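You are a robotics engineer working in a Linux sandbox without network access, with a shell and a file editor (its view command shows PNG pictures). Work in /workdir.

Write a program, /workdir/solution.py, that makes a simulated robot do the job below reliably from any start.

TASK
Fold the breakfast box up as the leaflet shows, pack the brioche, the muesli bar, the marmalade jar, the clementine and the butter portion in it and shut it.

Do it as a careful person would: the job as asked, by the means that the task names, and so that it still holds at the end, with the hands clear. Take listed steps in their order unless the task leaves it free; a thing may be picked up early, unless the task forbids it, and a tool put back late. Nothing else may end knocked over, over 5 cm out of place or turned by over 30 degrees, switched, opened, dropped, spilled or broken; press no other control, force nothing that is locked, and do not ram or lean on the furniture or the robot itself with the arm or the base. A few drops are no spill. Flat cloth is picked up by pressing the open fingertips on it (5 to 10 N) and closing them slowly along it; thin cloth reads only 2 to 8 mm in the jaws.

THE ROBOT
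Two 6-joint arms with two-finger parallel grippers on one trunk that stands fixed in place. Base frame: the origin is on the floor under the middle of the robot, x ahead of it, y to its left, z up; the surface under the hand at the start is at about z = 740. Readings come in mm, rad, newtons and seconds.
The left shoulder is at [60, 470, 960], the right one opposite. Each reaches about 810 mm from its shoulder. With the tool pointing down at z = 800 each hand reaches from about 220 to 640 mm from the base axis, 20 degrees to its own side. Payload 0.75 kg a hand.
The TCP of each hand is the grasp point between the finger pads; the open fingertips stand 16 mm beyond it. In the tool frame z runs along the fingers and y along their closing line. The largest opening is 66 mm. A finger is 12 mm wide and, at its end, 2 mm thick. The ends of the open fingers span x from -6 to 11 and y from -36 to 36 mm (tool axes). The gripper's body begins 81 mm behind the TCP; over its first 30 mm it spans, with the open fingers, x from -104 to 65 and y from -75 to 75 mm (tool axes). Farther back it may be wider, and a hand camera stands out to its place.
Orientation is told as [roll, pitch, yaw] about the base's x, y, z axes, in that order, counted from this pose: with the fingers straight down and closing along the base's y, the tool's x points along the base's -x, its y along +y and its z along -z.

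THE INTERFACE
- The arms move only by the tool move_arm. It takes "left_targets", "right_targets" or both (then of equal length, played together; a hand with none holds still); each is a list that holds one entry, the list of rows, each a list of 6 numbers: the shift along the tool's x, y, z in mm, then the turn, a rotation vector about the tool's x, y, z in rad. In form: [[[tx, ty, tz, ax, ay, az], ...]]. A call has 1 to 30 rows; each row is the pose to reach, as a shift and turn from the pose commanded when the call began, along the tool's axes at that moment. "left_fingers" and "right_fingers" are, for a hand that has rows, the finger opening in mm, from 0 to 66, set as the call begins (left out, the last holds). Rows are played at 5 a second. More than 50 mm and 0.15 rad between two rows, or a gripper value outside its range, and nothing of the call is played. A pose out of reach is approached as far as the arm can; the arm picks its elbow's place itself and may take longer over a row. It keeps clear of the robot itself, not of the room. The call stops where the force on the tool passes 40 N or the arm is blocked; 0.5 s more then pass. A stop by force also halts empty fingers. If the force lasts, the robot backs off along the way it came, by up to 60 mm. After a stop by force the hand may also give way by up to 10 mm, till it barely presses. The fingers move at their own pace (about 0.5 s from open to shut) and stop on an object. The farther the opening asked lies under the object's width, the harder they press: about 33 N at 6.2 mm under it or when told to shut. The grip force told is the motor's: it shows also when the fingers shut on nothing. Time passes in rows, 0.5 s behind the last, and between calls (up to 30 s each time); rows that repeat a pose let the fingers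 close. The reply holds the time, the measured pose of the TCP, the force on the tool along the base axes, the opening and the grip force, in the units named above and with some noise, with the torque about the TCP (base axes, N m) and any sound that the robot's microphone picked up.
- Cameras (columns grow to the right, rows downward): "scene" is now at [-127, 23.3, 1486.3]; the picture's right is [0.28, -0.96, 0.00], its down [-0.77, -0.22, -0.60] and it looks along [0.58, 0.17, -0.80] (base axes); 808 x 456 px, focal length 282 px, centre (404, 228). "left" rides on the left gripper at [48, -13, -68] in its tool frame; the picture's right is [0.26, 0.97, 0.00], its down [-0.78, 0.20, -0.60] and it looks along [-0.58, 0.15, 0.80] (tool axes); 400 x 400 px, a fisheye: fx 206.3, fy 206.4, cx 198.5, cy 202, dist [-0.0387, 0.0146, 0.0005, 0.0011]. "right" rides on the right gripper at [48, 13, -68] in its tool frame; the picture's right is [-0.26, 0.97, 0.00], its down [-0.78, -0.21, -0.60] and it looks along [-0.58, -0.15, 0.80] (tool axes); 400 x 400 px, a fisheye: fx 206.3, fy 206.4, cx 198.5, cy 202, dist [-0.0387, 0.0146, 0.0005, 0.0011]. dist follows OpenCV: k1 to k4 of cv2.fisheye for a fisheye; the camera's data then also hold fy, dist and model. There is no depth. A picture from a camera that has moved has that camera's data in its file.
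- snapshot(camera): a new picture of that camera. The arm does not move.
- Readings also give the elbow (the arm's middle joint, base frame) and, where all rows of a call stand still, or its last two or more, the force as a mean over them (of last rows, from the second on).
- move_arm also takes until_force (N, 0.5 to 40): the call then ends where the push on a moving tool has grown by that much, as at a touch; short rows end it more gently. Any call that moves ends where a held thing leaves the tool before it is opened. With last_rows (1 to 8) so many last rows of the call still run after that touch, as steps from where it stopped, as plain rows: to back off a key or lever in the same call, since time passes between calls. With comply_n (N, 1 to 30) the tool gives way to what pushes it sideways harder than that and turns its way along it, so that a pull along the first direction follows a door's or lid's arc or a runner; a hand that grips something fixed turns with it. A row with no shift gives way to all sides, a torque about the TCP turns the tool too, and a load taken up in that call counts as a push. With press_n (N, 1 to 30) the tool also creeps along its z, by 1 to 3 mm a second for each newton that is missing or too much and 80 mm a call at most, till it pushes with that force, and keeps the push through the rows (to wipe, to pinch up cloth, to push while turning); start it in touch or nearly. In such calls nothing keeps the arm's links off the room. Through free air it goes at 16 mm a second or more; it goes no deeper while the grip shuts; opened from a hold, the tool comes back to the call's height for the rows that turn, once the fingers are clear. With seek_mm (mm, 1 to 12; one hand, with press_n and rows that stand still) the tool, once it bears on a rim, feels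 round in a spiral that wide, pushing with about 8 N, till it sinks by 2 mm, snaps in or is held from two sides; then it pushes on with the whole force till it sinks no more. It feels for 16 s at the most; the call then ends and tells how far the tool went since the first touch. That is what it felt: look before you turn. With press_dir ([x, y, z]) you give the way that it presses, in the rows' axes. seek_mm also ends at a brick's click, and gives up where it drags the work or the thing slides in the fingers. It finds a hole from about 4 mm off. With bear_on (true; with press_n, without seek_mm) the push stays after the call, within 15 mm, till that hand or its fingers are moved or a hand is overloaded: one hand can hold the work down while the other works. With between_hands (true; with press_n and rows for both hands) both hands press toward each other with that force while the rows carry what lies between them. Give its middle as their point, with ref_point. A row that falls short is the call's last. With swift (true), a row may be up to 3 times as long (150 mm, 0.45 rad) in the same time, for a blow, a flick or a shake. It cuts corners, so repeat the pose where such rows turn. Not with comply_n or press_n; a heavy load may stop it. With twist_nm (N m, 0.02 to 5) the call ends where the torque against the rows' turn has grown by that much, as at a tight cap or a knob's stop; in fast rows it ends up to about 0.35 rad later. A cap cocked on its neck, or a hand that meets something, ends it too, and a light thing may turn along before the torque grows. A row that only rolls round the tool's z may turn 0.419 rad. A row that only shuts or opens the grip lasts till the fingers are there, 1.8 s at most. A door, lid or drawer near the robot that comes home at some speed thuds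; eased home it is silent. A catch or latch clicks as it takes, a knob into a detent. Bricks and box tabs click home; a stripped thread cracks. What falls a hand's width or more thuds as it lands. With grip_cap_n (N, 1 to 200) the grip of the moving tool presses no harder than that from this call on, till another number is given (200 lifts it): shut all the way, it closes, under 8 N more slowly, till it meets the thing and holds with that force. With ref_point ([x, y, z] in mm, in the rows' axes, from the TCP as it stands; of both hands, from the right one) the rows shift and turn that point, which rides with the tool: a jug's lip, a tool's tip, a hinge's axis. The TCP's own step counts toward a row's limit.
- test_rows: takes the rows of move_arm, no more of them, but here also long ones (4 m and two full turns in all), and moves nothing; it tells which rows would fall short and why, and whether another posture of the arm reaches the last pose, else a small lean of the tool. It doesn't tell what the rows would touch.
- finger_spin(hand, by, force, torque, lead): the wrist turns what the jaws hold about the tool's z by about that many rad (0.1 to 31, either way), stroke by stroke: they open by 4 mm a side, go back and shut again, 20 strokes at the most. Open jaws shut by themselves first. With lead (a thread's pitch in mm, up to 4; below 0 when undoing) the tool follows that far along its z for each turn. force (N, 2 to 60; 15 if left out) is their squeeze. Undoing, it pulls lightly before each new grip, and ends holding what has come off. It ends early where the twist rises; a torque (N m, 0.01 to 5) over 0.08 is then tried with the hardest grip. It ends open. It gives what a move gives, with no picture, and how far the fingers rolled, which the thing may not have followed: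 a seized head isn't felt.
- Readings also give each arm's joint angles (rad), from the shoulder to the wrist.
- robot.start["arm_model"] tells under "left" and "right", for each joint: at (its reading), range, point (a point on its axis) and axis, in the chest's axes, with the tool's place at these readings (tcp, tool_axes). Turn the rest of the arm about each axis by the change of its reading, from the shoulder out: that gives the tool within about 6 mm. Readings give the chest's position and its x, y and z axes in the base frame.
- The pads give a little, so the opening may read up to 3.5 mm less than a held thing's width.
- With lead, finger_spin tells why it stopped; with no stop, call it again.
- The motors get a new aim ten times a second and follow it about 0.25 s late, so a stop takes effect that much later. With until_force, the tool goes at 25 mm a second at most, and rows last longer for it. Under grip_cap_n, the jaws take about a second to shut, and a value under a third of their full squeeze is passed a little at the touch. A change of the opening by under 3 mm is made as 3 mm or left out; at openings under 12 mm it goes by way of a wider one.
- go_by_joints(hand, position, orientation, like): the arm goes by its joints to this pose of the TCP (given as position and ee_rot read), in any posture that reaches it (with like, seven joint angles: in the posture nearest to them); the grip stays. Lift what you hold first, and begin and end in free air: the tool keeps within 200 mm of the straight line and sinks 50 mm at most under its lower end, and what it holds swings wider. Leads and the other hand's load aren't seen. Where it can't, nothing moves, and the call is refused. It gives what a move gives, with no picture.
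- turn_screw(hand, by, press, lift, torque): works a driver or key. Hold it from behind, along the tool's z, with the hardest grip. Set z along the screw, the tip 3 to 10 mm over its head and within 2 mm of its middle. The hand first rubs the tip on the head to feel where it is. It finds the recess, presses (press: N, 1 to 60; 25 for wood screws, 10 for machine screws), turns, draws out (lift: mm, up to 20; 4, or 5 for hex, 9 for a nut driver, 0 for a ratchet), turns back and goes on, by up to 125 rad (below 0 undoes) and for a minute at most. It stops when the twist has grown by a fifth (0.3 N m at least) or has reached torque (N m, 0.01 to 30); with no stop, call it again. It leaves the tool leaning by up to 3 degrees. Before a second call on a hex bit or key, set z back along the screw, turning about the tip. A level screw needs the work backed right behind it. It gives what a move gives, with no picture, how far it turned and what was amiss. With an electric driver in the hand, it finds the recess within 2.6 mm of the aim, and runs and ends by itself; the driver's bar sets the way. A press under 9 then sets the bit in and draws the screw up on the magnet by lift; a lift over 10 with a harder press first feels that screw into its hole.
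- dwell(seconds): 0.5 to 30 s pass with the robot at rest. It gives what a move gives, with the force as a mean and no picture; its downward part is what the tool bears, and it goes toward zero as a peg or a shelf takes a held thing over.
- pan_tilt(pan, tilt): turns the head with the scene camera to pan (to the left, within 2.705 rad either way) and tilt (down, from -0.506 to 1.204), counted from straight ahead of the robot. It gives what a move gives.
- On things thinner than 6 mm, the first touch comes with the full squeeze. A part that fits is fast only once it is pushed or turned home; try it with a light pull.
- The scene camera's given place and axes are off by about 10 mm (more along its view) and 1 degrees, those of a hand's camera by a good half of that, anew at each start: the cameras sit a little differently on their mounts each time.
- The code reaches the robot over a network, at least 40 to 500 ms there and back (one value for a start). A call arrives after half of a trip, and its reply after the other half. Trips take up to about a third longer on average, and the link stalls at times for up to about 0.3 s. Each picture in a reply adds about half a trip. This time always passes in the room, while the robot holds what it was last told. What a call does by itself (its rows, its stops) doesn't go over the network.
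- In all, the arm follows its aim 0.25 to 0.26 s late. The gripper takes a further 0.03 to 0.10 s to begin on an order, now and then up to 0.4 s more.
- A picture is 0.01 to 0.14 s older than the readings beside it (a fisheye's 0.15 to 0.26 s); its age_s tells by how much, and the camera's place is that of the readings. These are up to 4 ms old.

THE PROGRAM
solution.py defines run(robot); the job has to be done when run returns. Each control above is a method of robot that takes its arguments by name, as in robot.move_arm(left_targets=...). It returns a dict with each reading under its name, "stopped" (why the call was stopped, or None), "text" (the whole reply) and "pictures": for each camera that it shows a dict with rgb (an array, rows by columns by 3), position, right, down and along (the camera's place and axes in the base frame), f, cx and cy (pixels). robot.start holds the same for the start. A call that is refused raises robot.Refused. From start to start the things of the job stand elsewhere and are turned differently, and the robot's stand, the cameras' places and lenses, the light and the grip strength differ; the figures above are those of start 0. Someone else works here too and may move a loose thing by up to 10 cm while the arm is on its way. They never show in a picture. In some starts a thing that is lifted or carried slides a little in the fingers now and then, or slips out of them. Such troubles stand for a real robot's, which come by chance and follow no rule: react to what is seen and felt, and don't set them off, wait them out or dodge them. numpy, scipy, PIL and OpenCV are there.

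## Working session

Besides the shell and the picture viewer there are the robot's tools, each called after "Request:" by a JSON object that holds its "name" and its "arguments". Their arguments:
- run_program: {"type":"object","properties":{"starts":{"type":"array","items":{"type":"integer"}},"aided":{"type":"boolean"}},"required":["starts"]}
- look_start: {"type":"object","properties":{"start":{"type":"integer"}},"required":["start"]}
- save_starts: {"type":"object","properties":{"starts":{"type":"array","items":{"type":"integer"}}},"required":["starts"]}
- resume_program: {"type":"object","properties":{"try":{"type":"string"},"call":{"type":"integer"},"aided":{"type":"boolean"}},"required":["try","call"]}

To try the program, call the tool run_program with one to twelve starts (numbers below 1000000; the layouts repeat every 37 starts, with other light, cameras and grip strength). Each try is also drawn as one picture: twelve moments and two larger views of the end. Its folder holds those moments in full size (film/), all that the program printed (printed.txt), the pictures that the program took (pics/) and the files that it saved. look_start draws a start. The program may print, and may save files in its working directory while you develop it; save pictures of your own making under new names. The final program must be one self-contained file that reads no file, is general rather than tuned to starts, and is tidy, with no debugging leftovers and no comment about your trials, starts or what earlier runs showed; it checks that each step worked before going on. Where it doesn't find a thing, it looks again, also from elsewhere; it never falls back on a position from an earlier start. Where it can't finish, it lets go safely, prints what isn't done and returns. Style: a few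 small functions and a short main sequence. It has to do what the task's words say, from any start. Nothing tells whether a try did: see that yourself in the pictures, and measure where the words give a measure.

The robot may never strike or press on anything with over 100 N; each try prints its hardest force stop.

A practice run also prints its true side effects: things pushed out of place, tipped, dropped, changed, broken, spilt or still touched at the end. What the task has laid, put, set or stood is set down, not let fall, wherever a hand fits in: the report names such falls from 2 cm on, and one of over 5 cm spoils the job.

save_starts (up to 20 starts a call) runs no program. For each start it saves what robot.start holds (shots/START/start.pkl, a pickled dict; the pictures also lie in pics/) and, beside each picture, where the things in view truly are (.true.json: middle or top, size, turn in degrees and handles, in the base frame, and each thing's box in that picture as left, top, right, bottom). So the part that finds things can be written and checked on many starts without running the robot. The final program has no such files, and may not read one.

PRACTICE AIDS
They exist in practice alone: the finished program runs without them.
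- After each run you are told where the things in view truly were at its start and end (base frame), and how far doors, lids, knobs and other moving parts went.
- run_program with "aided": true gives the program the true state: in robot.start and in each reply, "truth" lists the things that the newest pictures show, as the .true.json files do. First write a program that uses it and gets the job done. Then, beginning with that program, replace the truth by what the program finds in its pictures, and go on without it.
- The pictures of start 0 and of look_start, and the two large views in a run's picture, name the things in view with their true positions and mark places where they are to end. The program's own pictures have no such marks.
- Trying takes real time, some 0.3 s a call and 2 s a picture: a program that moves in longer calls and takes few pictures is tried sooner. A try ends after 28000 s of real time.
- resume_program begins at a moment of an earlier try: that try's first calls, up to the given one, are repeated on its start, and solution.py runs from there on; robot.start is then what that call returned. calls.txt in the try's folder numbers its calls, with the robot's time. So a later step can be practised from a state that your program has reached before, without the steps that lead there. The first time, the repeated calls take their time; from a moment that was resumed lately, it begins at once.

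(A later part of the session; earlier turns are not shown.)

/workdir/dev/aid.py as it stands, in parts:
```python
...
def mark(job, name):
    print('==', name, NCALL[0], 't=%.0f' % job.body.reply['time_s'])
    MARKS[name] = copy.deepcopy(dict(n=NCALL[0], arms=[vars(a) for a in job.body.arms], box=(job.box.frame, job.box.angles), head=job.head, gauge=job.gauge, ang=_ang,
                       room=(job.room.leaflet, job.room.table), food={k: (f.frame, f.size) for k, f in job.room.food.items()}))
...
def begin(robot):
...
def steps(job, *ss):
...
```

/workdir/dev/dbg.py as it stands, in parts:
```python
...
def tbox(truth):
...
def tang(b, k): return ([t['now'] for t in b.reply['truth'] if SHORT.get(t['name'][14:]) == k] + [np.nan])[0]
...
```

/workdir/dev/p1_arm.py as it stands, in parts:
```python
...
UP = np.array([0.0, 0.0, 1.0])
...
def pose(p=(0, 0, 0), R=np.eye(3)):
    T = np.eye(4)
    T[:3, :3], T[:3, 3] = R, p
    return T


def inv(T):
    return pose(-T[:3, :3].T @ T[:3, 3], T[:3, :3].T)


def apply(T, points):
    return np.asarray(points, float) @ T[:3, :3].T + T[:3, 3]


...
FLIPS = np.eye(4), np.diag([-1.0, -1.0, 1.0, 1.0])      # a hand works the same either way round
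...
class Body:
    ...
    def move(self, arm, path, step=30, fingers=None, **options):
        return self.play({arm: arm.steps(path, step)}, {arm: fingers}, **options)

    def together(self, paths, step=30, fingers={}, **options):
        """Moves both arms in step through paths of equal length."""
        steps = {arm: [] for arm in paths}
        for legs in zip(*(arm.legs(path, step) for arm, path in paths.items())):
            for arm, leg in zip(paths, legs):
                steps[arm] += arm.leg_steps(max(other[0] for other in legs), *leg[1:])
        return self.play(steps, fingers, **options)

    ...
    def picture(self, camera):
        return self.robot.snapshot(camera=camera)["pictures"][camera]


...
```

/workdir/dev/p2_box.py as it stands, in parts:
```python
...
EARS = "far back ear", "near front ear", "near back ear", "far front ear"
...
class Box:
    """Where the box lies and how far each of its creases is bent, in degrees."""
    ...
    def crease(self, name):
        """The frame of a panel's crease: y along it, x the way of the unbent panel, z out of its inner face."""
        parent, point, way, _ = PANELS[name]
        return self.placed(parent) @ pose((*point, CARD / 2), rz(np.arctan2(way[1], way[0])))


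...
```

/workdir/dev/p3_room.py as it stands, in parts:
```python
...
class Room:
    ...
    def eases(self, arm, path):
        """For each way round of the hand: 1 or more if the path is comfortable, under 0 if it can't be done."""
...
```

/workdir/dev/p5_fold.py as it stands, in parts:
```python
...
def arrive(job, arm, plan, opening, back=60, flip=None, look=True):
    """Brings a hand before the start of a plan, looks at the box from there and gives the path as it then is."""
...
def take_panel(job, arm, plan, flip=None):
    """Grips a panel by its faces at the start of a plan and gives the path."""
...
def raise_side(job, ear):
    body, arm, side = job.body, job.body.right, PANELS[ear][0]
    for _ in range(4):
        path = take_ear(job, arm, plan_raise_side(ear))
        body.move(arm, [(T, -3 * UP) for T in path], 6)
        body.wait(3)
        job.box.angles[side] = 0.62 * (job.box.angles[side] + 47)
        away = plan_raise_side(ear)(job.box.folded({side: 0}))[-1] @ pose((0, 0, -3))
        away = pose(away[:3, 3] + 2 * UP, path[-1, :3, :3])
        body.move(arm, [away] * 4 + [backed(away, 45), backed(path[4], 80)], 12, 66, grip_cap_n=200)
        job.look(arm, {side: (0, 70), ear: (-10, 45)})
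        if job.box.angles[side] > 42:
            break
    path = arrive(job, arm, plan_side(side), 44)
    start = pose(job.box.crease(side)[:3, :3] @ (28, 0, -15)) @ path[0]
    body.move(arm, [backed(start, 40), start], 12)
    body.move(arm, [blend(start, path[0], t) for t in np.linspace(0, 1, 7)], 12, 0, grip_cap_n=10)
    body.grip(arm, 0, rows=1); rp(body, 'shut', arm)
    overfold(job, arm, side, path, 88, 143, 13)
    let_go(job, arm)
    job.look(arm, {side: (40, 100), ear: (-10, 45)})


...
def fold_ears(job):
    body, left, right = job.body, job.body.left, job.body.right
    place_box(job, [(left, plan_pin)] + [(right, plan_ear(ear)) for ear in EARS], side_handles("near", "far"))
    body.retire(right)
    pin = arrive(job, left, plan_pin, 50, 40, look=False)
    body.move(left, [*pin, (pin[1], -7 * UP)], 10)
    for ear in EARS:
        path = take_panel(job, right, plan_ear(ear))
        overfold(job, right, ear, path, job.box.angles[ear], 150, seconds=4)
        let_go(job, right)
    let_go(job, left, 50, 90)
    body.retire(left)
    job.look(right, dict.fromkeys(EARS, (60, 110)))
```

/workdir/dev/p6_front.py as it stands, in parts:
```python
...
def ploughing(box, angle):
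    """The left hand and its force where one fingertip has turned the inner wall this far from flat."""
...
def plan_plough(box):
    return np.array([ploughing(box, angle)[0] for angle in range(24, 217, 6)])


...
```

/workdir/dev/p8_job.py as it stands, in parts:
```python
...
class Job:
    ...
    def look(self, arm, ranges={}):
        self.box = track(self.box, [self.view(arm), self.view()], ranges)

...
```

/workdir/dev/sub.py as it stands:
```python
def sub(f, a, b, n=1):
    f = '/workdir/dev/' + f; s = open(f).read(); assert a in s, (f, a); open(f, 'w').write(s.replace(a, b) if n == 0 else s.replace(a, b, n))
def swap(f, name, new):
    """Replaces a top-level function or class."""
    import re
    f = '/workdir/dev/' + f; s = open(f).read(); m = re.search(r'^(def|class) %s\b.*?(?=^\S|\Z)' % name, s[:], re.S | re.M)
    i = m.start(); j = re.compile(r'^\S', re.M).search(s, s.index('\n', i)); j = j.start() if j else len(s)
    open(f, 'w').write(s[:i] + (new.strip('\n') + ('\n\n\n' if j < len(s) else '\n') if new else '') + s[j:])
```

Request:
{"name": "run_program", "arguments": {"starts": [26,7,11,29,22,3], "aided": true}}

```text
start 26: the program ran to its end; ended at 236 s after 111 calls; force stops 0; side effects: none; picture: runs/091_start26/film.png
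truly, at the start (base frame, mm): breakfast box middle [423.0, -117.0, 741.0], turned 168.0 degrees; brioche middle [413.0, 219.0, 757.0], turned -7.0 degrees; breakfast box inside top [422.0, -119.0, 743.0], turned 168.0 degrees; muesli bar middle [411.0, 337.0, 749.0], turned 127.0 degrees; marmalade jar middle [664.0, 177.0, 760.0], turned 74.0 degrees; clementine middle [554.0, 393.0, 759.0], turned 70.0 degrees; butter portion middle [271.0, 197.0, 748.0], turned 11.0 degrees; breakfast box right side middle [295.0, -90.0, 741.0], turned to 0.0 degrees (shut 90.0, open 0.0); breakfast box right front ear middle [320.0, 30.0, 741.0], turned to -0.0 degrees (shut 90.0, open 0.0); breakfast box right back ear middle [270.0, -210.0, 741.0], turned to 0.0 degrees (shut 90.0, open 0.0); breakfast box front wall middle [449.0, 6.0, 741.0], turned to -0.0 degrees (shut 90.0, open 0.0); breakfast box wall top middle [455.0, 38.0, 741.0], turned to -0.0 degrees (shut 90.0, open 0.0); breakfast box back wall middle [397.0, -240.0, 741.0], turned to -0.0 degrees (shut 90.0, open 0.0); breakfast box inner wall middle [462.0, 69.0, 741.0], turned to -0.0 degrees (shut 90.0, open 0.0); breakfast box right lid wing middle [254.0, -337.0, 741.0], turned to 0.0 degrees (shut 90.0, open 0.0); breakfast box left side middle [551.0, -144.0, 741.0], turned to 0.0 degrees (shut 90.0, open 0.0)
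truly, at the end (base frame, mm): breakfast box middle [460.0, -209.0, 742.0], turned 173.0 degrees; brioche middle [413.0, 219.0, 757.0], turned -7.0 degrees; breakfast box inside top [460.0, -211.0, 743.0], turned 173.0 degrees; muesli bar middle [411.0, 337.0, 749.0], turned 127.0 degrees; marmalade jar middle [664.0, 177.0, 760.0], turned 74.0 degrees; clementine middle [554.0, 393.0, 759.0], turned 70.0 degrees; butter portion middle [271.0, 197.0, 748.0], turned 11.0 degrees; breakfast box right back ear middle [330.0, -317.0, 767.0], turned to 15.0 degrees (shut 90.0, open 0.0); breakfast box right side middle [339.0, -195.0, 762.0], turned to 45.1 degrees (shut 90.0, open 0.0); breakfast box back wall middle [446.0, -334.0, 742.0], turned to -0.0 degrees (shut 90.0, open 0.0); breakfast box right lid wing middle [312.0, -444.0, 742.0], turned to 0.3 degrees (shut 90.0, open 0.0); breakfast box lid middle [432.0, -454.0, 741.0], turned to 0.0 degrees (shut 90.0, open 0.0); breakfast box right front ear middle [353.0, -73.0, 762.0], turned to -0.1 degrees (shut 90.0, open 0.0); breakfast box left back ear middle [576.0, -346.0, 742.0], turned to 0.4 degrees (shut 90.0, open 0.0); breakfast box left lid wing middle [550.0, -472.0, 742.0], turned to 0.5 degrees (shut 90.0, open 0.0); breakfast box lid flap middle [418.0, -569.0, 742.0], turned to 0.2 degrees (shut 90.0, open 0.0)
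truly, parts that move: breakfast box right side turns from 90 (shut) to 0 (open) degrees: 0 at the start, -0.1 to 82.6 on the way, 45.1 at the end; breakfast box right front ear turns from 90 (shut) to 0 (open) degrees: -0 at the start, -0.1 to -0 on the way, -0.1 at the end; breakfast box right back ear turns from 90 (shut) to 0 (open) degrees: 0 at the start, 0 to 52.8 on the way, 15 at the end; breakfast box front wall turns from 90 (shut) to 0 (open) degrees: -0 at the start, -0.2 to -0 on the way, 0 at the end; breakfast box wall top turns from 90 (shut) to 0 (open) degrees: -0 at the start, -0 to -0 on the way, -0 at the end; breakfast box back wall turns from 90 (shut) to 0 (open) degrees: -0 at the start, -6.7 to 0.3 on the way, -0 at the end; breakfast box inner wall turns from 90 (shut) to 0 (open) degrees: -0 at the start, -0 to -0 on the way, -0 at the end; breakfast box right lid wing turns from 90 (shut) to 0 (open) degrees: 0 at the start, 0 to 0.3 on the way, 0.3 at the end

start 7: the program ran to its end; ended at 573 s after 247 calls; force stops 1, the hardest at 43 N; side effects: none; picture: runs/091_start7/film.png
truly, at the start (base frame, mm): breakfast box middle [435.0, -220.0, 741.0], turned -166.0 degrees; brioche middle [386.0, 236.0, 757.0], turned -118.0 degrees; breakfast box inside top [435.0, -221.0, 743.0], turned -166.0 degrees; muesli bar middle [514.0, 193.0, 749.0], turned 66.0 degrees; marmalade jar middle [598.0, 91.0, 760.0], turned 16.0 degrees; clementine middle [305.0, 34.0, 759.0], turned -4.0 degrees; butter portion middle [303.0, 155.0, 748.0], turned -69.0 degrees; breakfast box front wall middle [404.0, -98.0, 741.0], turned to -0.0 degrees (shut 90.0, open 0.0); breakfast box wall top middle [396.0, -66.0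, 741.0], turned to -0.0 degrees (shut 90.0, open 0.0); breakfast box right front ear middle [278.0, -132.0, 741.0], turned to -0.0 degrees (shut 90.0, open 0.0); breakfast box right side middle [308.0, -251.0, 741.0], turned to 0.0 degrees (shut 90.0, open 0.0); breakfast box inner wall middle [388.0, -35.0, 741.0], turned to -0.0 degrees (shut 90.0, open 0.0); breakfast box left front ear middle [531.0, -69.0, 741.0], turned to -0.0 degrees (shut 90.0, open 0.0); breakfast box left side middle [561.0, -188.0, 741.0], turned to 0.0 degrees (shut 90.0, open 0.0); breakfast box back wall middle [465.0, -342.0, 741.0], turned to -0.0 degrees (shut 90.0, open 0.0); breakfast box right back ear middle [338.0, -370.0, 741.0], turned to 0.0 degrees (shut 90.0, open 0.0)
truly, at the end (base frame, mm): breakfast box middle [439.0, -157.0, 742.0], turned 153.0 degrees; brioche middle [386.0, 236.0, 757.0], turned -118.0 degrees; breakfast box inside top [438.0, -158.0, 743.0], turned 153.0 degrees; muesli bar middle [514.0, 193.0, 749.0], turned 66.0 degrees; marmalade jar middle [598.0, 91.0, 760.0], turned 16.0 degrees; clementine middle [305.0, 34.0, 759.0], turned -4.0 degrees; butter portion middle [303.0, 155.0, 748.0], turned -69.0 degrees; breakfast box left side middle [534.0, -205.0, 770.0], turned to 78.8 degrees (shut 90.0, open 0.0); breakfast box left back ear middle [466.0, -277.0, 776.0], turned to 87.0 degrees (shut 90.0, open 0.0); breakfast box left front ear middle [551.0, -107.0, 776.0], turned to 86.4 degrees (shut 90.0, open 0.0); breakfast box back wall middle [382.0, -269.0, 742.0], turned to -0.1 degrees (shut 90.0, open 0.0); breakfast box front wall middle [495.0, -45.0, 742.0], turned to 0.0 degrees (shut 90.0, open 0.0); breakfast box right back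 ear middle [328.0, -207.0, 774.0], turned to 86.9 degrees (shut 90.0, open 0.0); breakfast box wall top middle [510.0, -16.0, 742.0], turned to 0.3 degrees (shut 90.0, open 0.0); breakfast box right front ear middle [413.0, -38.0, 774.0], turned to 86.9 degrees (shut 90.0, open 0.0); breakfast box right side middle [345.0, -109.0, 770.0], turned to 82.4 degrees (shut 90.0, open 0.0)
truly, parts that move: breakfast box front wall turns from 90 (shut) to 0 (open) degrees: -0 at the start, -1.2 to 1.2 on the way, 0 at the end; breakfast box wall top turns from 90 (shut) to 0 (open) degrees: -0 at the start, -0.1 to 0.7 on the way, 0.3 at the end; breakfast box right front ear turns from 90 (shut) to 0 (open) degrees: -0 at the start, -21.4 to 149.9 on the way, 86.9 at the end; breakfast box right side turns from 90 (shut) to 0 (open) degrees: 0 at the start, 0 to 145.6 on the way, 82.4 at the end; breakfast box inner wall turns from 90 (shut) to 0 (open) degrees: -0 at the start, -0 to 0.7 on the way, 0.2 at the end; breakfast box left front ear turns from 90 (shut) to 0 (open) degrees: -0 at the start, -6.7 to 148.8 on the way, 86.4 at the end; breakfast box left side turns from 90 (shut) to 0 (open) degrees: 0 at the start, -0.2 to 139 on the way, 78.8 at the end; breakfast box back wall turns from 90 (shut) to 0 (open) degrees: -0 at the start, -7.6 to 0.1 on the way, -0.1 at the end

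start 11: the program ran to its end; ended at 673 s after 269 calls; force stops 1, the hardest at 40 N; side effects: none; picture: runs/091_start11/film.png
truly, at the start (base frame, mm): breakfast box middle [418.0, -91.0, 741.0], turned 170.0 degrees; brioche middle [334.0, 310.0, 757.0], turned -150.0 degrees; breakfast box inside top [418.0, -93.0, 743.0], turned 170.0 degrees; muesli bar middle [325.0, 193.0, 749.0], turned 157.0 degrees; marmalade jar middle [458.0, 267.0, 760.0], turned -6.0 degrees; clementine middle [586.0, 126.0, 759.0], turned -39.0 degrees; butter portion middle [232.0, 42.0, 748.0], turned -8.0 degrees; breakfast box right side middle [289.0, -69.0, 741.0], turned to 0.0 degrees (shut 90.0, open 0.0); breakfast box right back ear middle [268.0, -189.0, 741.0], turned to 0.0 degrees (shut 90.0, open 0.0); breakfast box right front ear middle [310.0, 52.0, 741.0], turned to -0.0 degrees (shut 90.0, open 0.0); breakfast box back wall middle [396.0, -215.0, 741.0], turned to -0.0 degrees (shut 90.0, open 0.0); breakfast box front wall middle [439.0, 33.0, 741.0], turned to -0.0 degrees (shut 90.0, open 0.0); breakfast box wall top middle [445.0, 65.0, 741.0], turned to -0.0 degrees (shut 90.0, open 0.0); breakfast box inner wall middle [450.0, 96.0, 741.0], turned to -0.0 degrees (shut 90.0, open 0.0); breakfast box left side middle [547.0, -113.0, 741.0], turned to 0.0 degrees (shut 90.0, open 0.0); breakfast box left back ear middle [526.0, -234.0, 741.0], turned to 0.0 degrees (shut 90.0, open 0.0)
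truly, at the end (base frame, mm): breakfast box middle [438.0, -160.0, 742.0], turned 160.0 degrees; brioche middle [334.0, 310.0, 757.0], turned -150.0 degrees; breakfast box inside top [438.0, -162.0, 743.0], turned 160.0 degrees; muesli bar middle [325.0, 193.0, 749.0], turned 157.0 degrees; marmalade jar middle [458.0, 267.0, 760.0], turned -6.0 degrees; clementine middle [586.0, 126.0, 759.0], turned -39.0 degrees; butter portion middle [232.0, 42.0, 748.0], turned -8.0 degrees; breakfast box left side middle [538.0, -197.0, 770.0], turned to 79.6 degrees (shut 90.0, open 0.0); breakfast box left back ear middle [479.0, -276.0, 775.0], turned to 86.1 degrees (shut 90.0, open 0.0); breakfast box left front ear middle [544.0, -98.0, 775.0], turned to 86.6 degrees (shut 90.0, open 0.0); leaflet middle [741.0, -154.0, 873.0], turned -93.0 degrees; breakfast box back wall middle [395.0, -278.0, 742.0], turned to -0.1 degrees (shut 90.0, open 0.0); breakfast box front wall middle [481.0, -42.0, 742.0], turned to 0.1 degrees (shut 90.0, open 0.0); breakfast box right back ear middle [334.0, -223.0, 774.0], turned to 86.5 degrees (shut 90.0, open 0.0); breakfast box wall top middle [493.0, -12.0, 742.0], turned to 0.3 degrees (shut 90.0, open 0.0); breakfast box right front ear middle [400.0, -45.0, 774.0], turned to 87.2 degrees (shut 90.0, open 0.0)
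truly, parts that move: breakfast box right side turns from 90 (shut) to 0 (open) degrees: 0 at the start, -0.1 to 146.1 on the way, 83.1 at the end; breakfast box right back ear turns from 90 (shut) to 0 (open) degrees: 0 at the start, -24.4 to 149.6 on the way, 86.5 at the end; breakfast box right front ear turns from 90 (shut) to 0 (open) degrees: -0 at the start, -22.8 to 149.6 on the way, 87.2 at the end; breakfast box back wall turns from 90 (shut) to 0 (open) degrees: -0 at the start, -7.4 to 0.4 on the way, -0.1 at the end; breakfast box front wall turns from 90 (shut) to 0 (open) degrees: -0 at the start, -1.3 to 1.5 on the way, 0.1 at the end; breakfast box wall top turns from 90 (shut) to 0 (open) degrees: -0 at the start, -0.1 to 0.5 on the way, 0.3 at the end; breakfast box inner wall turns from 90 (shut) to 0 (open) degrees: -0 at the start, -0 to 0.7 on the way, 0.2 at the end; breakfast box left side turns from 90 (shut) to 0 (open) degrees: 0 at the start, -0.4 to 139.6 on the way, 79.6 at the end

start 29: the program ran to its end; ended at 673 s after 272 calls; force stops 1, the hardest at 43 N; side effects: none; picture: runs/091_start29/film.png
truly, at the start (base frame, mm): breakfast box middle [432.0, -232.0, 741.0], turned 171.0 degrees; brioche middle [317.0, 50.0, 757.0], turned -101.0 degrees; breakfast box inside top [432.0, -234.0, 743.0], turned 171.0 degrees; muesli bar middle [415.0, 135.0, 749.0], turned 89.0 degrees; marmalade jar middle [489.0, 151.0, 760.0], turned 106.0 degrees; clementine middle [597.0, 176.0, 759.0], turned -37.0 degrees; butter portion middle [271.0, 152.0, 748.0], turned -176.0 degrees; breakfast box front wall middle [451.0, -107.0, 741.0], turned to -0.0 degrees (shut 90.0, open 0.0); breakfast box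 right side middle [303.0, -212.0, 741.0], turned to 0.0 degrees (shut 90.0, open 0.0); breakfast box right front ear middle [322.0, -91.0, 741.0], turned to -0.0 degrees (shut 90.0, open 0.0); breakfast box wall top middle [456.0, -75.0, 741.0], turned to -0.0 degrees (shut 90.0, open 0.0); breakfast box inner wall middle [461.0, -44.0, 741.0], turned to -0.0 degrees (shut 90.0, open 0.0); breakfast box right back ear middle [285.0, -333.0, 741.0], turned to 0.0 degrees (shut 90.0, open 0.0); breakfast box back wall middle [413.0, -356.0, 741.0], turned to -0.0 degrees (shut 90.0, open 0.0); breakfast box left side middle [562.0, -252.0, 741.0], turned to 0.0 degrees (shut 90.0, open 0.0); breakfast box left front ear middle [580.0, -130.0, 741.0], turned to -0.0 degrees (shut 90.0, open 0.0)
truly, at the end (base frame, mm): breakfast box middle [436.0, -183.0, 742.0], turned 159.0 degrees; brioche middle [317.0, 50.0, 757.0], turned -101.0 degrees; breakfast box inside top [436.0, -184.0, 743.0], turned 159.0 degrees; muesli bar middle [415.0, 135.0, 749.0], turned 89.0 degrees; marmalade jar middle [489.0, 151.0, 760.0], turned 106.0 degrees; clementine middle [597.0, 176.0, 759.0], turned -37.0 degrees; butter portion middle [271.0, 152.0, 748.0], turned -176.0 degrees; breakfast box left side middle [536.0, -221.0, 770.0], turned to 78.9 degrees (shut 90.0, open 0.0); breakfast box left back ear middle [475.0, -299.0, 776.0], turned to 87.2 degrees (shut 90.0, open 0.0); breakfast box left front ear middle [543.0, -122.0, 776.0], turned to 86.6 degrees (shut 90.0, open 0.0); leaflet middle [752.0, -175.0, 873.0], turned -92.0 degrees; breakfast box back wall middle [391.0, -300.0, 742.0], turned to -0.1 degrees (shut 90.0, open 0.0); breakfast box front wall middle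 [481.0, -65.0, 742.0], turned to -0.3 degrees (shut 90.0, open 0.0); breakfast box right back ear middle [332.0, -244.0, 774.0], turned to 87.3 degrees (shut 90.0, open 0.0); breakfast box wall top middle [493.0, -35.0, 742.0], turned to 0.4 degrees (shut 90.0, open 0.0); breakfast box right front ear middle [400.0, -67.0, 774.0], turned to 87.0 degrees (shut 90.0, open 0.0)
truly, parts that move: breakfast box front wall turns from 90 (shut) to 0 (open) degrees: -0 at the start, -8 to 1.2 on the way, -0.3 at the end; breakfast box right side turns from 90 (shut) to 0 (open) degrees: 0 at the start, 0 to 148 on the way, 83.9 at the end; breakfast box right front ear turns from 90 (shut) to 0 (open) degrees: -0 at the start, -28.3 to 149.6 on the way, 87 at the end; breakfast box wall top turns from 90 (shut) to 0 (open) degrees: -0 at the start, -0.1 to 5.8 on the way, 0.4 at the end; breakfast box inner wall turns from 90 (shut) to 0 (open) degrees: -0 at the start, -0 to 1.4 on the way, 0.3 at the end; breakfast box right back ear turns from 90 (shut) to 0 (open) degrees: 0 at the start, -27.8 to 150 on the way, 87.3 at the end; breakfast box back wall turns from 90 (shut) to 0 (open) degrees: -0 at the start, -5.7 to 1.9 on the way, -0.1 at the end; breakfast box left side turns from 90 (shut) to 0 (open) degrees: 0 at the start, -0.3 to 138.4 on the way, 78.9 at the end

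start 22: the program ran to its end; ended at 589 s after 245 calls; force stops 1, the hardest at 40 N; side effects: none; picture: runs/091_start22/film.png
truly, at the start (base frame, mm): breakfast box middle [380.0, -331.0, 741.0], turned 166.0 degrees; brioche middle [354.0, 172.0, 757.0], turned -27.0 degrees; breakfast box inside top [380.0, -333.0, 743.0], turned 166.0 degrees; muesli bar middle [451.0, -13.0, 749.0], turned 54.0 degrees; marmalade jar middle [580.0, 3.0, 760.0], turned -98.0 degrees; clementine middle [472.0, 167.0, 759.0], turned -83.0 degrees; butter portion middle [221.0, 26.0, 748.0], turned -37.0 degrees; breakfast box front wall middle [411.0, -209.0, 741.0], turned to -0.0 degrees (shut 90.0, open 0.0); breakfast box right front ear middle [284.0, -180.0, 741.0], turned to -0.0 degrees (shut 90.0, open 0.0); breakfast box wall top middle [419.0, -178.0, 741.0], turned to -0.0 degrees (shut 90.0, open 0.0); breakfast box inner wall middle [427.0, -147.0, 741.0], turned to -0.0 degrees (shut 90.0, open 0.0); breakfast box right side middle [254.0, -299.0, 741.0], turned to 0.0 degrees (shut 90.0, open 0.0); breakfast box left front ear middle [537.0, -244.0, 741.0], turned to -0.0 degrees (shut 90.0, open 0.0); breakfast box left side middle [507.0, -363.0, 741.0], turned to 0.0 degrees (shut 90.0, open 0.0); breakfast box back wall middle [350.0, -453.0, 741.0], turned to -0.0 degrees (shut 90.0, open 0.0); breakfast box right back ear middle [224.0, -418.0, 741.0], turned to 0.0 degrees (shut 90.0, open 0.0)
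truly, at the end (base frame, mm): breakfast box middle [433.0, -201.0, 742.0], turned 160.0 degrees; brioche middle [354.0, 172.0, 757.0], turned -27.0 degrees; breakfast box inside top [432.0, -202.0, 743.0], turned 160.0 degrees; muesli bar middle [491.0, 54.0, 749.0], turned 93.0 degrees; marmalade jar middle [580.0, 3.0, 760.0], turned -98.0 degrees; clementine middle [472.0, 167.0, 759.0], turned -83.0 degrees; butter portion middle [221.0, 26.0, 748.0], turned -37.0 degrees; breakfast box left side middle [533.0, -238.0, 770.0], turned to 78.6 degrees (shut 90.0, open 0.0); breakfast box left back ear middle [473.0, -317.0, 776.0], turned to 86.3 degrees (shut 90.0, open 0.0); breakfast box left front ear middle [539.0, -139.0, 776.0], turned to 86.9 degrees (shut 90.0, open 0.0); leaflet middle [731.0, -327.0, 873.0], turned -96.0 degrees; breakfast box back wall middle [389.0, -319.0, 742.0], turned to -0.0 degrees (shut 90.0, open 0.0); breakfast box front wall middle [477.0, -83.0, 742.0], turned to -0.1 degrees (shut 90.0, open 0.0); breakfast box wall top middle [488.0, -53.0, 742.0], turned to 0.1 degrees (shut 90.0, open 0.0); breakfast box right back ear middle [329.0, -263.0, 774.0], turned to 87.1 degrees (shut 90.0, open 0.0); breakfast box right front ear middle [395.0, -86.0, 774.0], turned to 86.5 degrees (shut 90.0, open 0.0)
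truly, parts that move: breakfast box front wall turns from 90 (shut) to 0 (open) degrees: -0 at the start, -5.7 to 0.9 on the way, -0.1 at the end; breakfast box right front ear turns from 90 (shut) to 0 (open) degrees: -0 at the start, -28.1 to 150 on the way, 86.5 at the end; breakfast box wall top turns from 90 (shut) to 0 (open) degrees: -0 at the start, -0.1 to 4.1 on the way, 0.1 at the end; breakfast box inner wall turns from 90 (shut) to 0 (open) degrees: -0 at the start, -0 to 1.3 on the way, 0.4 at the end; breakfast box right side turns from 90 (shut) to 0 (open) degrees: 0 at the start, 0 to 148.1 on the way, 83.8 at the end; breakfast box left front ear turns from 90 (shut) to 0 (open) degrees: -0 at the start, -6.1 to 149.3 on the way, 86.9 at the end; breakfast box left side turns from 90 (shut) to 0 (open) degrees: 0 at the start, -0.1 to 138.7 on the way, 78.6 at the end; breakfast box back wall turns from 90 (shut) to 0 (open) degrees: -0 at the start, -5.9 to 1.3 on the way, -0 at the end

start 3: the program ran to its end; ended at 322 s after 162 calls; force stops 1, the hardest at 46 N; side effects: none; picture: runs/091_start3/film.png
truly, at the start (base frame, mm): breakfast box middle [427.0, -372.0, 741.0], turned 145.0 degrees; brioche middle [413.0, 128.0, 757.0], turned 63.0 degrees; breakfast box inside top [426.0, -373.0, 743.0], turned 145.0 degrees; muesli bar middle [468.0, -38.0, 749.0], turned 115.0 degrees; marmalade jar middle [576.0, 115.0, 760.0], turned 137.0 degrees; clementine middle [365.0, -37.0, 759.0], turned -173.0 degrees; butter portion middle [580.0, -35.0, 748.0], turned -107.0 degrees; breakfast box right front ear middle [391.0, -197.0, 741.0], turned to -0.0 degrees (shut 90.0, open 0.0); breakfast box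 right side middle [320.0, -297.0, 741.0], turned to 0.0 degrees (shut 90.0, open 0.0); breakfast box front wall middle [500.0, -269.0, 741.0], turned to -0.0 degrees (shut 90.0, open 0.0); breakfast box wall top middle [518.0, -243.0, 741.0], turned to -0.0 degrees (shut 90.0, open 0.0); breakfast box inner wall middle [537.0, -217.0, 741.0], turned to -0.0 degrees (shut 90.0, open 0.0); breakfast box right back ear middle [250.0, -397.0, 741.0], turned to 0.0 degrees (shut 90.0, open 0.0); breakfast box back wall middle [355.0, -475.0, 741.0], turned to -0.0 degrees (shut 90.0, open 0.0); breakfast box left front ear middle [604.0, -347.0, 741.0], turned to -0.0 degrees (shut 90.0, open 0.0); breakfast box left side middle [534.0, -447.0, 741.0], turned to 0.0 degrees (shut 90.0, open 0.0)
truly, at the end (base frame, mm): breakfast box middle [473.0, -336.0, 742.0], turned -175.0 degrees; brioche middle [413.0, 128.0, 757.0], turned 63.0 degrees; breakfast box inside top [473.0, -338.0, 743.0], turned -175.0 degrees; muesli bar middle [468.0, -38.0, 749.0], turned 115.0 degrees; marmalade jar middle [576.0, 115.0, 760.0], turned 137.0 degrees; clementine middle [365.0, -37.0, 759.0], turned -173.0 degrees; butter portion middle [580.0, -35.0, 748.0], turned -107.0 degrees; breakfast box right back ear middle [367.0, -469.0, 766.0], turned to 11.3 degrees (shut 90.0, open 0.0); breakfast box right side middle [351.0, -348.0, 762.0], turned to 44.8 degrees (shut 90.0, open 0.0); breakfast box back wall middle [485.0, -461.0, 742.0], turned to -0.3 degrees (shut 90.0, open 0.0); breakfast box right lid wing middle [377.0, -596.0, 742.0], turned to 0.3 degrees (shut 90.0, open 0.0); breakfast box lid middle [496.0, -581.0, 741.0], turned to 0.3 degrees (shut 90.0, open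 0.0); breakfast box left back ear middle [590.0, -448.0, 771.0], turned to 1.9 degrees (shut 90.0, open 0.0); breakfast box right front ear middle [340.0, -226.0, 762.0], turned to 0.5 degrees (shut 90.0, open 0.0); breakfast box left side middle [579.0, -326.0, 770.0], turned to 79.8 degrees (shut 90.0, open 0.0); breakfast box lid flap middle [507.0, -697.0, 742.0], turned to 0.4 degrees (shut 90.0, open 0.0)
truly, parts that move: breakfast box right front ear turns from 90 (shut) to 0 (open) degrees: -0 at the start, -0 to 1.2 on the way, 0.5 at the end; breakfast box right side turns from 90 (shut) to 0 (open) degrees: 0 at the start, 0 to 82.7 on the way, 44.8 at the end; breakfast box front wall turns from 90 (shut) to 0 (open) degrees: -0 at the start, -0.3 to 0.8 on the way, 0.4 at the end; breakfast box wall top turns from 90 (shut) to 0 (open) degrees: -0 at the start, -0 to 0.8 on the way, 0.8 at the end; breakfast box inner wall turns from 90 (shut) to 0 (open) degrees: -0 at the start, -0 to 0.4 on the way, 0.4 at the end; breakfast box right back ear turns from 90 (shut) to 0 (open) degrees: 0 at the start, 0 to 52 on the way, 11.3 at the end; breakfast box back wall turns from 90 (shut) to 0 (open) degrees: -0 at the start, -6.4 to 0.3 on the way, -0.3 at the end; breakfast box left front ear turns from 90 (shut) to 0 (open) degrees: -0 at the start, -6.8 to 0.2 on the way, -1.2 at the end
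```

```bash
cd /workdir; for s in 26 7 3; do echo "--- $s"; cut -c1-170 runs/091_start$s/log.txt; done; for s in 11 29 22; do echo "--- $s"; grep -B1 -A1 -E 'ERR|!!' runs/091_start$s/log.txt | cut -c1-170; done
```

```text
--- 26
cal [-1.8  0.8 -0.3] [ 13.  12. -11. -52.  18. -55.] [-1. -0. -7. 14. 16.  8.] [ 697.8 -125.6   16.7] [ 279.3 -731.8    4.4]
== raise_sides 36 t=62
frame [ 421. -116.  -12.] foot 1.4 [0.8, 3.6] 0s
  look 41 box[423, -117, 741] -12 t0 
pinch e[ 0 -3  1] F[ -7 -10  27] o62 box[423, -116, 742] -12 t0 nearBE=2 
roll e[1 0 1] F[ -8 -10  22] o59 box[423, -115, 742] -12 t0 nearBE=53 
  look 51 box[422, -110, 742] -11 t0 nearBE=26 
frame [ 410. -200.    7.] foot 2.2 [1.0, 1.8] 0s
  look 56 box[422, -110, 742] -11 t0 
  look 63 box[407, -196, 742] 8 t0 
frame [ 407. -197.    7.] foot 2.1 [1.0, 1.7] 0s
  look 68 box[407, -196, 742] 8 t0 
  look 76 box[416, -190, 742] 9 t0 nearBE=22 near=27  ERR [ 2.8 -0.7 -0.2] {'near': (21, 27)}
  look 80 box[416, -190, 742] 9 t0  ERR [ 3.2 -0.5 -0.3] {'near': (21, 27)}
  look 88 box[454, -193, 741] 4 t0 nearBE=27 near=43  ERR [ 3.8 -0.2 -0.4] {'near': (38, 43)}
  look 92 box[454, -193, 741] 4 t0  ERR [ 4.1  0.5 -0.4] {'near': (38, 43)}
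  look 100 box[454, -198, 742] 1 t0 nearBE=20 near=45  ERR [ 4.5  0.3 -0.4] {'near': (39, 45), 'near back ear': (24, 20)}
  look 108 box[455, -203, 742] -4 t0 nearBE=19 
Traceback (most recent call last):
  File "solution.py", line 1349, in steps
    for step in ss: mark(job, step.__name__); step(job)
                                              ~~~~^^^^^
  File "solution.py", line 955, in raise_sides
    raise_side(job, ear)
    ~~~~~~~~~~^^^^^^^^^^
  File "solution.py", line 922, in raise_side
    path = take_ear(job, arm, plan_raise_side(ear))
  File "solution.py", line 906, in take_ear
    raise Trouble("the fingers find no ear")
<run_path>.Trouble: the fingers find no ear

--- 7
cal [ 1.7 -2.7 -0.4] [ 13.   3.  -4. -16. -28.  46.] [-7.  1. -3. -7.  8. 19.] [ 715.6 -261.1    0.7] [ 334.1 -864.     6.2]
== raise_sides 36 t=57
frame [ 436. -223.   14.] foot 0.8 [2.3, 3.8] 0s
  look 41 box[435, -220, 741] 14 t0 
pinch e[-2 -2  1] F[-6 -4 23] o63 box[435, -220, 742] 14 t0 nearBE=2 
roll e[-2  0  3] F[-10  -5  27] o59 box[434, -218, 742] 15 t0 nearBE=53 
  look 51 box[433, -214, 742] 15 t0 nearBE=26 
frame [ 440. -260.   14.] foot 1.1 [1.1, 2.0] 0s
  look 55 box[433, -214, 742] 15 t0 
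  look 62 box[436, -254, 742] 15 t0 
frame [ 437. -256.   14.] foot 1.1 [1.2, 2.1] 0s
  look 67 box[436, -254, 742] 15 t0 
  look 75 box[443, -252, 742] 15 t0 nearBE=23 near=26 
  look 79 box[443, -252, 742] 15 t0 
  look 87 box[477, -247, 742] 11 t0 near=43 
  look 92 box[477, -247, 742] 11 t0  ERR [ 0.9  1.2 -0.2] {'near': (39, 43)}
shut e[ 0 -1 -1] F[-5 -3  1] o5 box[488, -244, 742] 11 t0 near=74 
over e[14  0  1] F[-16 -11  30] o2 box[493, -244, 741] 11 t0 near=141 nearFE=-6 nearBE=-5 
  look 102 box[478, -245, 742] 11 t0 near=84 nearFE=-8 nearBE=-3  ERR [-0.1  0.7 -0. ] {'near front ear': (0, -8)}
frame [ 440. -300.  -21.] foot 1.1 [0.7, 3.2] 1s
  look 107 box[478, -245, 742] 11 t0  ERR [-0.3  3.   0.1] {'near front ear': (0, -8)}
  look 114 box[438, -299, 742] -20 t0  ERR [0.6 1.8 0. ] {'near front ear': (0, -8)}
frame [ 439. -300.  -20.] foot 1.1 [0.7, 3.1] 1s
  look 119 box[438, -299, 742] -20 t0 
pinch e[-2 -2  1] F[-13  -2  24] o63 box[438, -299, 742] -20 t0 farBE=3 
roll e[ 2 -1  3] F[-13  -2  18] o59 box[440, -300, 742] -19 t0 farBE=54 
  look 129 box[443, -293, 742] -20 t0 farBE=26 near=83 
frame [ 443. -297.  -20.] foot 1.2 [2.2, 0.9] 0s
  look 134 box[443, -293, 742] -20 t0 
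  look 142 box[434, -289, 741] -21 t0 farBE=21 far=28 
  look 146 box[434, -289, 741] -21 t0 
  look 154 box[393, -289, 742] -11 t0 farBE=26 far=42 
  look 158 box[393, -289, 742] -11 t0 
shut e[0 3 0] F[7 3 0] o2 box[390, -287, 741] -11 t0 far=85 
  !! stopped in row 25 (right hand): the force on the tool passed its limit at 43 N (the readings are from after the stop); the commanded pose is now the measured on
over e[0 0 0] F[-2  0  4] o2 box[381, -282, 741] -12 t0 far=139 farBE=-5 farFE=-5 
  look 168 box[391, -290, 742] -12 t0 far=81 farBE=3 farFE=-1 
== fold_ears 168 t=358
frame [ 425. -300.    7.] foot 1.5 [1.4, 2.7, 1.5, 1.6, 1.2, 2.4] 0s
  look 173 box[391, -290, 742] -12 t0 
  look 180 box[425, -295, 742] 7 t0 
frame [ 427. -299.    7.] foot 1.5 [1.3, 2.8, 1.7, 1.7, 1.2, 2.4] 0s
  look 189 box[425, -295, 742] 7 t0  ERR [-0.3 -1.4  0. ] {'near front ear': (-1, -8)}
over e[ 1 -1  0] F[-7 -2  1] o2 box[425, -295, 742] 7 t0 farBE=150 
  look 200 box[425, -295, 742] 7 t0  ERR [-0.4  0.8 -0.2] {'near front ear': (-1, -8)}
over e[-1  2 -1] F[ 4  6 -4] o2 box[425, -295, 742] 7 t0 nearFE=150 
  look 211 box[425, -295, 742] 7 t0 nearFE=87 
over e[ 0 -1 -1] F[4 1 0] o2 box[425, -295, 741] 7 t0 nearBE=150 farBE=87 
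  look 223 box[425, -295, 742] 7 t0 
over e[-1  1 -1] F[-10  -4   0] o2 box[425, -294, 743] 7 t0 farFE=149 
  look 235 box[425, -294, 742] 7 t0 farFE=86  ERR [ 0.3 -1.5 -0.1] {'far front ear': (104, 86)}
== place_front 235 t=551
frame [ 440. -160.  -28.] foot 1.0 [0.9, 0.9, 1.2, 3.5] 1s
  look 240 box[425, -294, 742] 7 t0 nearBE=87  ERR [-0.8 -1.9 -0.1] {'far front ear': (103, 86)}
  look 247 box[439, -157, 742] -27 t0 far=79  ERR [-1.  -1.4 -0. ] {'far front ear': (103, 86)}
frame [ 440. -161.  -27.] foot 1.0 [1.1, 0.9, 1.3, 3.5] 1s
== end 247 t=572
--- 3
cal [-3.  -2.8 -0.3] [ 12.   1.   1. -24. -12.  36.] [ -4.  -1.   1.  -6.  19. -53.] [ 666.7 -250.    -2. ] [ 203.8 -884.2   -1.3]
== raise_sides 36 t=54
frame [ 424. -375.  -35.] foot 1.0 [1.9, 2.6] 0s
  look 41 box[427, -372, 741] -35 t0 
pinch e[-3 -1  0] F[-9  1 21] o62 box[427, -373, 742] -35 t0 farBE=2 
roll e[1 0 2] F[-14  -1  19] o58 box[428, -373, 742] -35 t0 farBE=53 
  look 51 box[432, -367, 742] -35 t0 farBE=26 
frame [ 429. -370.  -36.] foot 1.0 [2.2, 0.9] 1s
  look 56 box[432, -367, 742] -35 t0 
  look 64 box[428, -360, 742] -37 t0 farBE=21 far=27 
  look 68 box[428, -360, 742] -37 t0 
  look 76 box[393, -348, 742] -34 t0 farBE=27 far=42 
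  look 80 box[393, -348, 742] -34 t0 
shut e[-1  2  1] F[3 0 0] o3 box[386, -341, 741] -34 t0 far=79 
  !! stopped in row 25 (right hand): the force on the tool passed its limit at 46 N (the readings are from after the stop); the commanded pose is now the measured on
over e[0 0 0] F[-1  0  3] o2 box[385, -336, 741] -33 t0 far=139 farBE=-6 farFE=-6 
  look 90 box[392, -346, 742] -34 t0 far=81 farBE=2 farFE=-1 
frame [ 410. -340.   21.] foot 1.1 [1.8, 2.9] 1s
  look 94 box[392, -346, 742] -34 t0 
  look 101 box[414, -339, 742] 21 t0 
frame [ 409. -341.   20.] foot 1.1 [1.8, 2.7] 1s
  look 106 box[414, -339, 742] 21 t0 
pinch e[-1 -3  1] F[ 4 -2 12] o64 box[414, -340, 742] 21 t0 nearBE=3 
roll e[ 0 -2  2] F[-7 -1 26] o58 box[414, -339, 742] 21 t0 nearBE=52 
  look 116 box[410, -333, 742] 22 t0 nearBE=25 
frame [ 407. -336.   22.] foot 1.0 [1.9, 2.0] 0s
  look 120 box[410, -333, 742] 22 t0 
  look 128 box[416, -331, 742] 23 t0 nearBE=21 near=28  ERR [-0.7  0.6  0.1] {'near': (24, 28)}
  look 132 box[416, -331, 742] 23 t0  ERR [-0.5  0.5 -0. ] {'near': (23, 28), 'near back ear': (24, 21)}
  look 140 box[452, -323, 742] 18 t0 nearBE=25 near=43  ERR [ 0.4  1.2 -0.2] {'near': (39, 43)}
  look 145 box[452, -323, 742] 18 t0 
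  look 152 box[468, -333, 742] 9 t0 nearBE=20 
  look 159 box[471, -335, 742] 6 t0 nearBE=14 
Traceback (most recent call last):
  File "solution.py", line 1349, in steps
    for step in ss: mark(job, step.__name__); step(job)
                                              ~~~~^^^^^
  File "solution.py", line 955, in raise_sides
    raise_side(job, ear)
    ~~~~~~~~~~^^^^^^^^^^
  File "solution.py", line 922, in raise_side
    path = take_ear(job, arm, plan_raise_side(ear))
  File "solution.py", line 906, in take_ear
    raise Trouble("the fingers find no ear")
<run_path>.Trouble: the fingers find no ear

--- 11
  look 77 box[422, -217, 742] 0 t0 
  look 85 box[432, -214, 741] 0 t0 nearBE=22 near=28  ERR [ 0.2 -0.1  0. ] {'near': (24, 28)}
  look 89 box[432, -214, 741] 0 t0 
--
over e[16 -1  1] F[-15  -8  28] o2 box[482, -224, 741] -5 t0 near=140 nearFE=-5 nearBE=-5 
  look 112 box[465, -219, 742] -3 t0 near=85 nearFE=-9 nearBE=-3  ERR [ 1.2 -0.6  0. ] {'near front ear': (0, -9)}
frame [ 410. -260.  -14.] foot 1.7 [0.6, 2.1] 1s
  look 117 box[465, -219, 742] -3 t0  ERR [0.6 2.  0. ] {'near front ear': (0, -9)}
  look 124 box[409, -263, 742] -13 t0  ERR [-0.4  0.8  0. ] {'near front ear': (0, -9)}
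frame [ 410. -261.  -13.] foot 1.6 [0.8, 2.0] 1s
--
shut e[ 0  1 -1] F[ 6  4 -3] o3 box[363, -236, 742] -12 t0 far=83 
  !! stopped in row 25 (right hand): the force on the tool passed its limit at 40 N (the readings are from after the stop); the commanded pose is now the measured on
over e[0 0 0] F[ 0 -2  3] o2 box[353, -227, 741] -12 t0 far=139 farBE=-6 farFE=-6 
--
frame [ 410. -278.   -0.] foot 1.3 [1.4, 3.4, 1.8, 1.6, 1.3, 2.8] 1s
  look 210 box[407, -278, 742] 0 t0  ERR [ 0.6 -0.3 -0. ] {'near front ear': (0, -9)}
over e[-1 -2  0] F[-8 -4  2] o2 box[406, -278, 742] 0 t0 farBE=147 
  look 221 box[406, -278, 742] 0 t0 near=84  ERR [-0.1 -0.9  0. ] {'near front ear': (0, -9)}
over e[0 3 0] F[ 3  7 -4] o2 box[406, -278, 743] 0 t0 nearFE=150 
--- 29
over e[14 -3  0] F[-18  -7  29] o2 box[481, -285, 741] -9 t0 near=141 nearFE=-5 nearBE=-6 far=2 farFE=9 
  look 115 box[466, -281, 742] -9 t0 near=86 nearFE=-3 nearBE=-11 farFE=1  ERR [ 0.1 -0.7 -0. ] {'near back ear': (0, -11)}
frame [ 440. -320.  -21.] foot 0.9 [0.8, 3.3] 1s
  look 120 box[466, -281, 742] -9 t0  ERR [ 0.7  4.2 -0. ] {'near back ear': (0, -11)}
  look 127 box[435, -326, 742] -21 t0 near=84  ERR [ 0.7  3.6 -0.3] {'near back ear': (0, -11)}
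frame [ 440. -319.  -20.] foot 0.9 [0.8, 3.2] 1s
  look 131 box[435, -326, 742] -21 t0  ERR [-0.6 -2.   0.1] {'near back ear': (0, -11)}
pinch e[-2 -2  0] F[-12  -1  23] o63 box[435, -327, 742] -21 t0 farBE=3 far=-0 
roll e[1 1 2] F[-14  -3  18] o59 box[436, -328, 742] -20 t0 farBE=55 
  look 141 box[435, -328, 742] -20 t0 farBE=28  ERR [-0.8 -0.8  0. ] {'near back ear': (0, -11)}
frame [ 425. -300.  -21.] foot 1.4 [2.3, 1.0] 0s
  look 146 box[435, -328, 742] -20 t0  ERR [-0.3 -1.5  0. ] {'near back ear': (0, -11)}
  look 153 box[421, -301, 742] -22 t0  ERR [-0.7 -1.3  0.1] {'near back ear': (0, -11)}
frame [ 424. -298.  -22.] foot 1.4 [2.4, 1.1] 0s
  look 158 box[421, -301, 742] -22 t0  ERR [-0.3 -0.6  0. ] {'near back ear': (0, -11)}
  look 166 box[416, -295, 741] -25 t0 farBE=22 far=27  ERR [-0.1 -1.  -0.1] {'near back ear': (0, -11)}
  look 170 box[416, -295, 741] -25 t0  ERR [ 0.  -1.1 -0. ] {'near back ear': (0, -11)}
  look 178 box[387, -297, 742] -22 t0 farBE=27 far=42  ERR [-0.1 -1.5  0.1] {'near back ear': (0, -11)}
  look 182 box[387, -297, 742] -22 t0  ERR [ 0.  -0.2  0.1] {'near back ear': (0, -11)}
shut e[1 2 0] F[2 0 0] o3 box[381, -292, 741] -22 t0 far=78 
  !! stopped in row 25 (right hand): the force on the tool passed its limit at 43 N (the readings are from after the stop); the commanded pose is now the measured on
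over e[0 0 0] F[0 0 2] o2 box[377, -288, 741] -22 t0 far=138 farBE=-5 farFE=-5 
  look 192 box[385, -297, 742] -22 t0 far=81 farBE=4 farFE=-1  ERR [-0.6 -0.9  0. ] {'near back ear': (0, -11)}
== fold_ears 192 t=441
--
over e[-1 -2  0] F[-5 -2  3] o2 box[403, -302, 741] -2 t0 farBE=150 
  look 224 box[404, -302, 742] -1 t0  ERR [-0.3  0.2  0. ] {'near back ear': (0, -11)}
over e[-1  3 -1] F[ 4  7 -4] o2 box[404, -302, 742] -1 t0 nearFE=149 near=82 
  look 236 box[404, -302, 742] -1 t0 nearFE=87  ERR [ 0.7  0.5 -0. ] {'near back ear': (0, -11)}
over e[-1 -2 -1] F[ 6  1 -4] o2 box[404, -302, 742] -1 t0 nearBE=150 farBE=87 
--
over e[-1  1  0] F[-10  -3   1] o2 box[401, -302, 743] -2 t0 farFE=148 
  look 260 box[401, -302, 742] -2 t0 farFE=87  ERR [-0.3 -0.4 -0. ] {'far front ear': (77, 87)}
== place_front 260 t=648
frame [ 440. -180.  -21.] foot 0.8 [1.6, 0.9, 1.6, 3.4] 1s
  look 265 box[401, -302, 742] -2 t0 nearBE=87  ERR [-0.5 -2.5 -0. ] {'far front ear': (82, 87)}
  look 272 box[436, -183, 742] -21 t0 far=79 
--- 22
shut e[-1  1  1] F[4 2 0] o3 box[352, -287, 741] -40 t0 far=79 
  !! stopped in row 25 (right hand): the force on the tool passed its limit at 40 N (the readings are from after the stop); the commanded pose is now the measured on
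over e[0 0 0] F[1 4 2] o2 box[351, -280, 741] -39 t0 far=138 farBE=-5 farFE=-5 
--
  look 132 box[381, -343, 742] -15 t0 
  look 140 box[385, -342, 742] -16 t0 nearFE=22 near=28  ERR [-0.1  0.   0. ] {'near front ear': (26, 22)}
  look 145 box[385, -342, 742] -16 t0  ERR [0.2 2.4 0.1] {'near front ear': (25, 22)}
  look 153 box[419, -342, 742] -12 t0 nearFE=25 near=44 
--
over e[14 -1  0] F[-13  -5  33] o2 box[433, -344, 741] -13 t0 near=141 nearFE=-5 nearBE=-6 
  look 167 box[419, -339, 742] -11 t0 near=86 nearBE=-11  ERR [ 0.4  0.9 -0.2] {'near back ear': (0, -11)}
== fold_ears 167 t=369
frame [ 395. -320.    0.] foot 0.8 [0.9, 3.6, 0.9, 1.2, 2.1, 3.1] 1s
  look 171 box[419, -339, 742] -11 t0  ERR [ 1.   1.6 -0.1] {'near back ear': (0, -11)}
  look 178 box[388, -320, 742] 0 t0  ERR [ 0.5  0.8 -0.3] {'near back ear': (0, -11)}
frame [ 393. -320.   -0.] foot 0.8 [0.9, 3.5, 0.7, 0.8, 2.0, 3.1] 1s
--
over e[-2 -2 -1] F[-5 -2  1] o2 box[386, -320, 742] -1 t0 farBE=148 
  look 198 box[386, -320, 742] -1 t0  ERR [ 0.3 -0.5  0.1] {'near back ear': (0, -11)}
over e[-1  2  0] F[ 5  6 -4] o2 box[386, -320, 742] -1 t0 nearFE=150 near=83 
  look 210 box[386, -320, 742] -1 t0 nearFE=86  ERR [1.1 1.9 0. ] {'near back ear': (0, -11)}
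over e[-3 -3 -2] F[ 5 -2 -4] o2 box[386, -320, 742] -1 t0 nearBE=150 farBE=86 
```

```bash
cd /workdir && cat > /tmp/s.py <<'E'
import sys; sys.path.insert(0, '/workdir/dev')
from sub import *
f='p5_fold.py'
sub(f, "job.box.angles[side] > 42", "job.box.angles[side] > 35")
sub(f, "88, 143, 13)", "88, 143, 8)")
sub(f, "job.look(arm, {side: (40, 100), ear: (-10, 45)})", "job.look(arm, {side: (40, 100), side + \" front ear\": (-16, 30), side + \" back ear\": (-16, 30)})")
sub(f, "dict.fromkeys(EARS, (60, 110))", "dict.fromkeys(EARS, (-10, 60))")
E
python /tmp/s.py
cat > dev/e47.py <<'E'
def st(job, tag, arm):
    b = job.body; tr = b.reply['truth']; C = inv(Box(job.gauge @ tbox(tr)).crease('front'))
    h = apply(C, apply(arm.tip, [(0, s * arm.opening / 2, 0) for s in (-1, 1)])); h = h[np.argsort(-h[:, 0])]
    print(tag, 'outer', h[0, ::2], 'inner', h[1, ::2], 'e', C[:3, :3] @ (arm.tip - arm.aim)[:3, 3], 'box', apply(C, job.box.crease('front')[:3, 3])[:2], [round(tang(b, k)) for k in ('front', 'top', 'inner', 'far', 'farFE', 'near', 'nearFE') if np.isfinite(tang(b, k))])
def roll(job):
    body, left, right = job.body, job.body.left, job.body.right
    steady = take_panel(job, right, plan_steady)
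    body.move(right, steady[1:2], 10)
    flip = FLIPS[np.argmax(job.room.eases(left, plan_plough(job.box)))]
    body.move(left, arrive(job, left, plan_plough, 0, 50, flip, look=False)[:1], 10)
    body.move(right, steady[2:3], 6); body.picture('scene'); mark(job, 'under')
    for angles, opening in [(range(24, 79, 6), 0)] + [(range(a, a + 11, 6), 62) for a in range(84, 217, 12)]:
        pushes = [(T @ flip, force) for T, force in (ploughing(job.box, min(a, 216)) for a in angles)]
        holds = [(steady[3], -7 * UP - force * (1, 1, 0)) for _, force in pushes]
        body.together({left: pushes, right: holds}, 5, {left: opening})
        if angles[0] in (24,): body.picture('scene')
        st(job, angles[-1], left)
    R = job.box.crease("front")[:3, :3]; body.picture('left'); body.picture('right'); body.picture('scene')
    body.move(left, [(pose(R @ (3, 0, -1) * t) @ pushes[-1][0], R @ (-2, 0, -12)) for t in np.linspace(0, 1, 9)],
              fingers=0, grip_cap_n=7); st(job, 'closing', left)
def run(robot):
    steps(begin(robot), roll)
E
./res 091_start7 end dev/e47.py
```

```text
resume 091_start7 call 247
```

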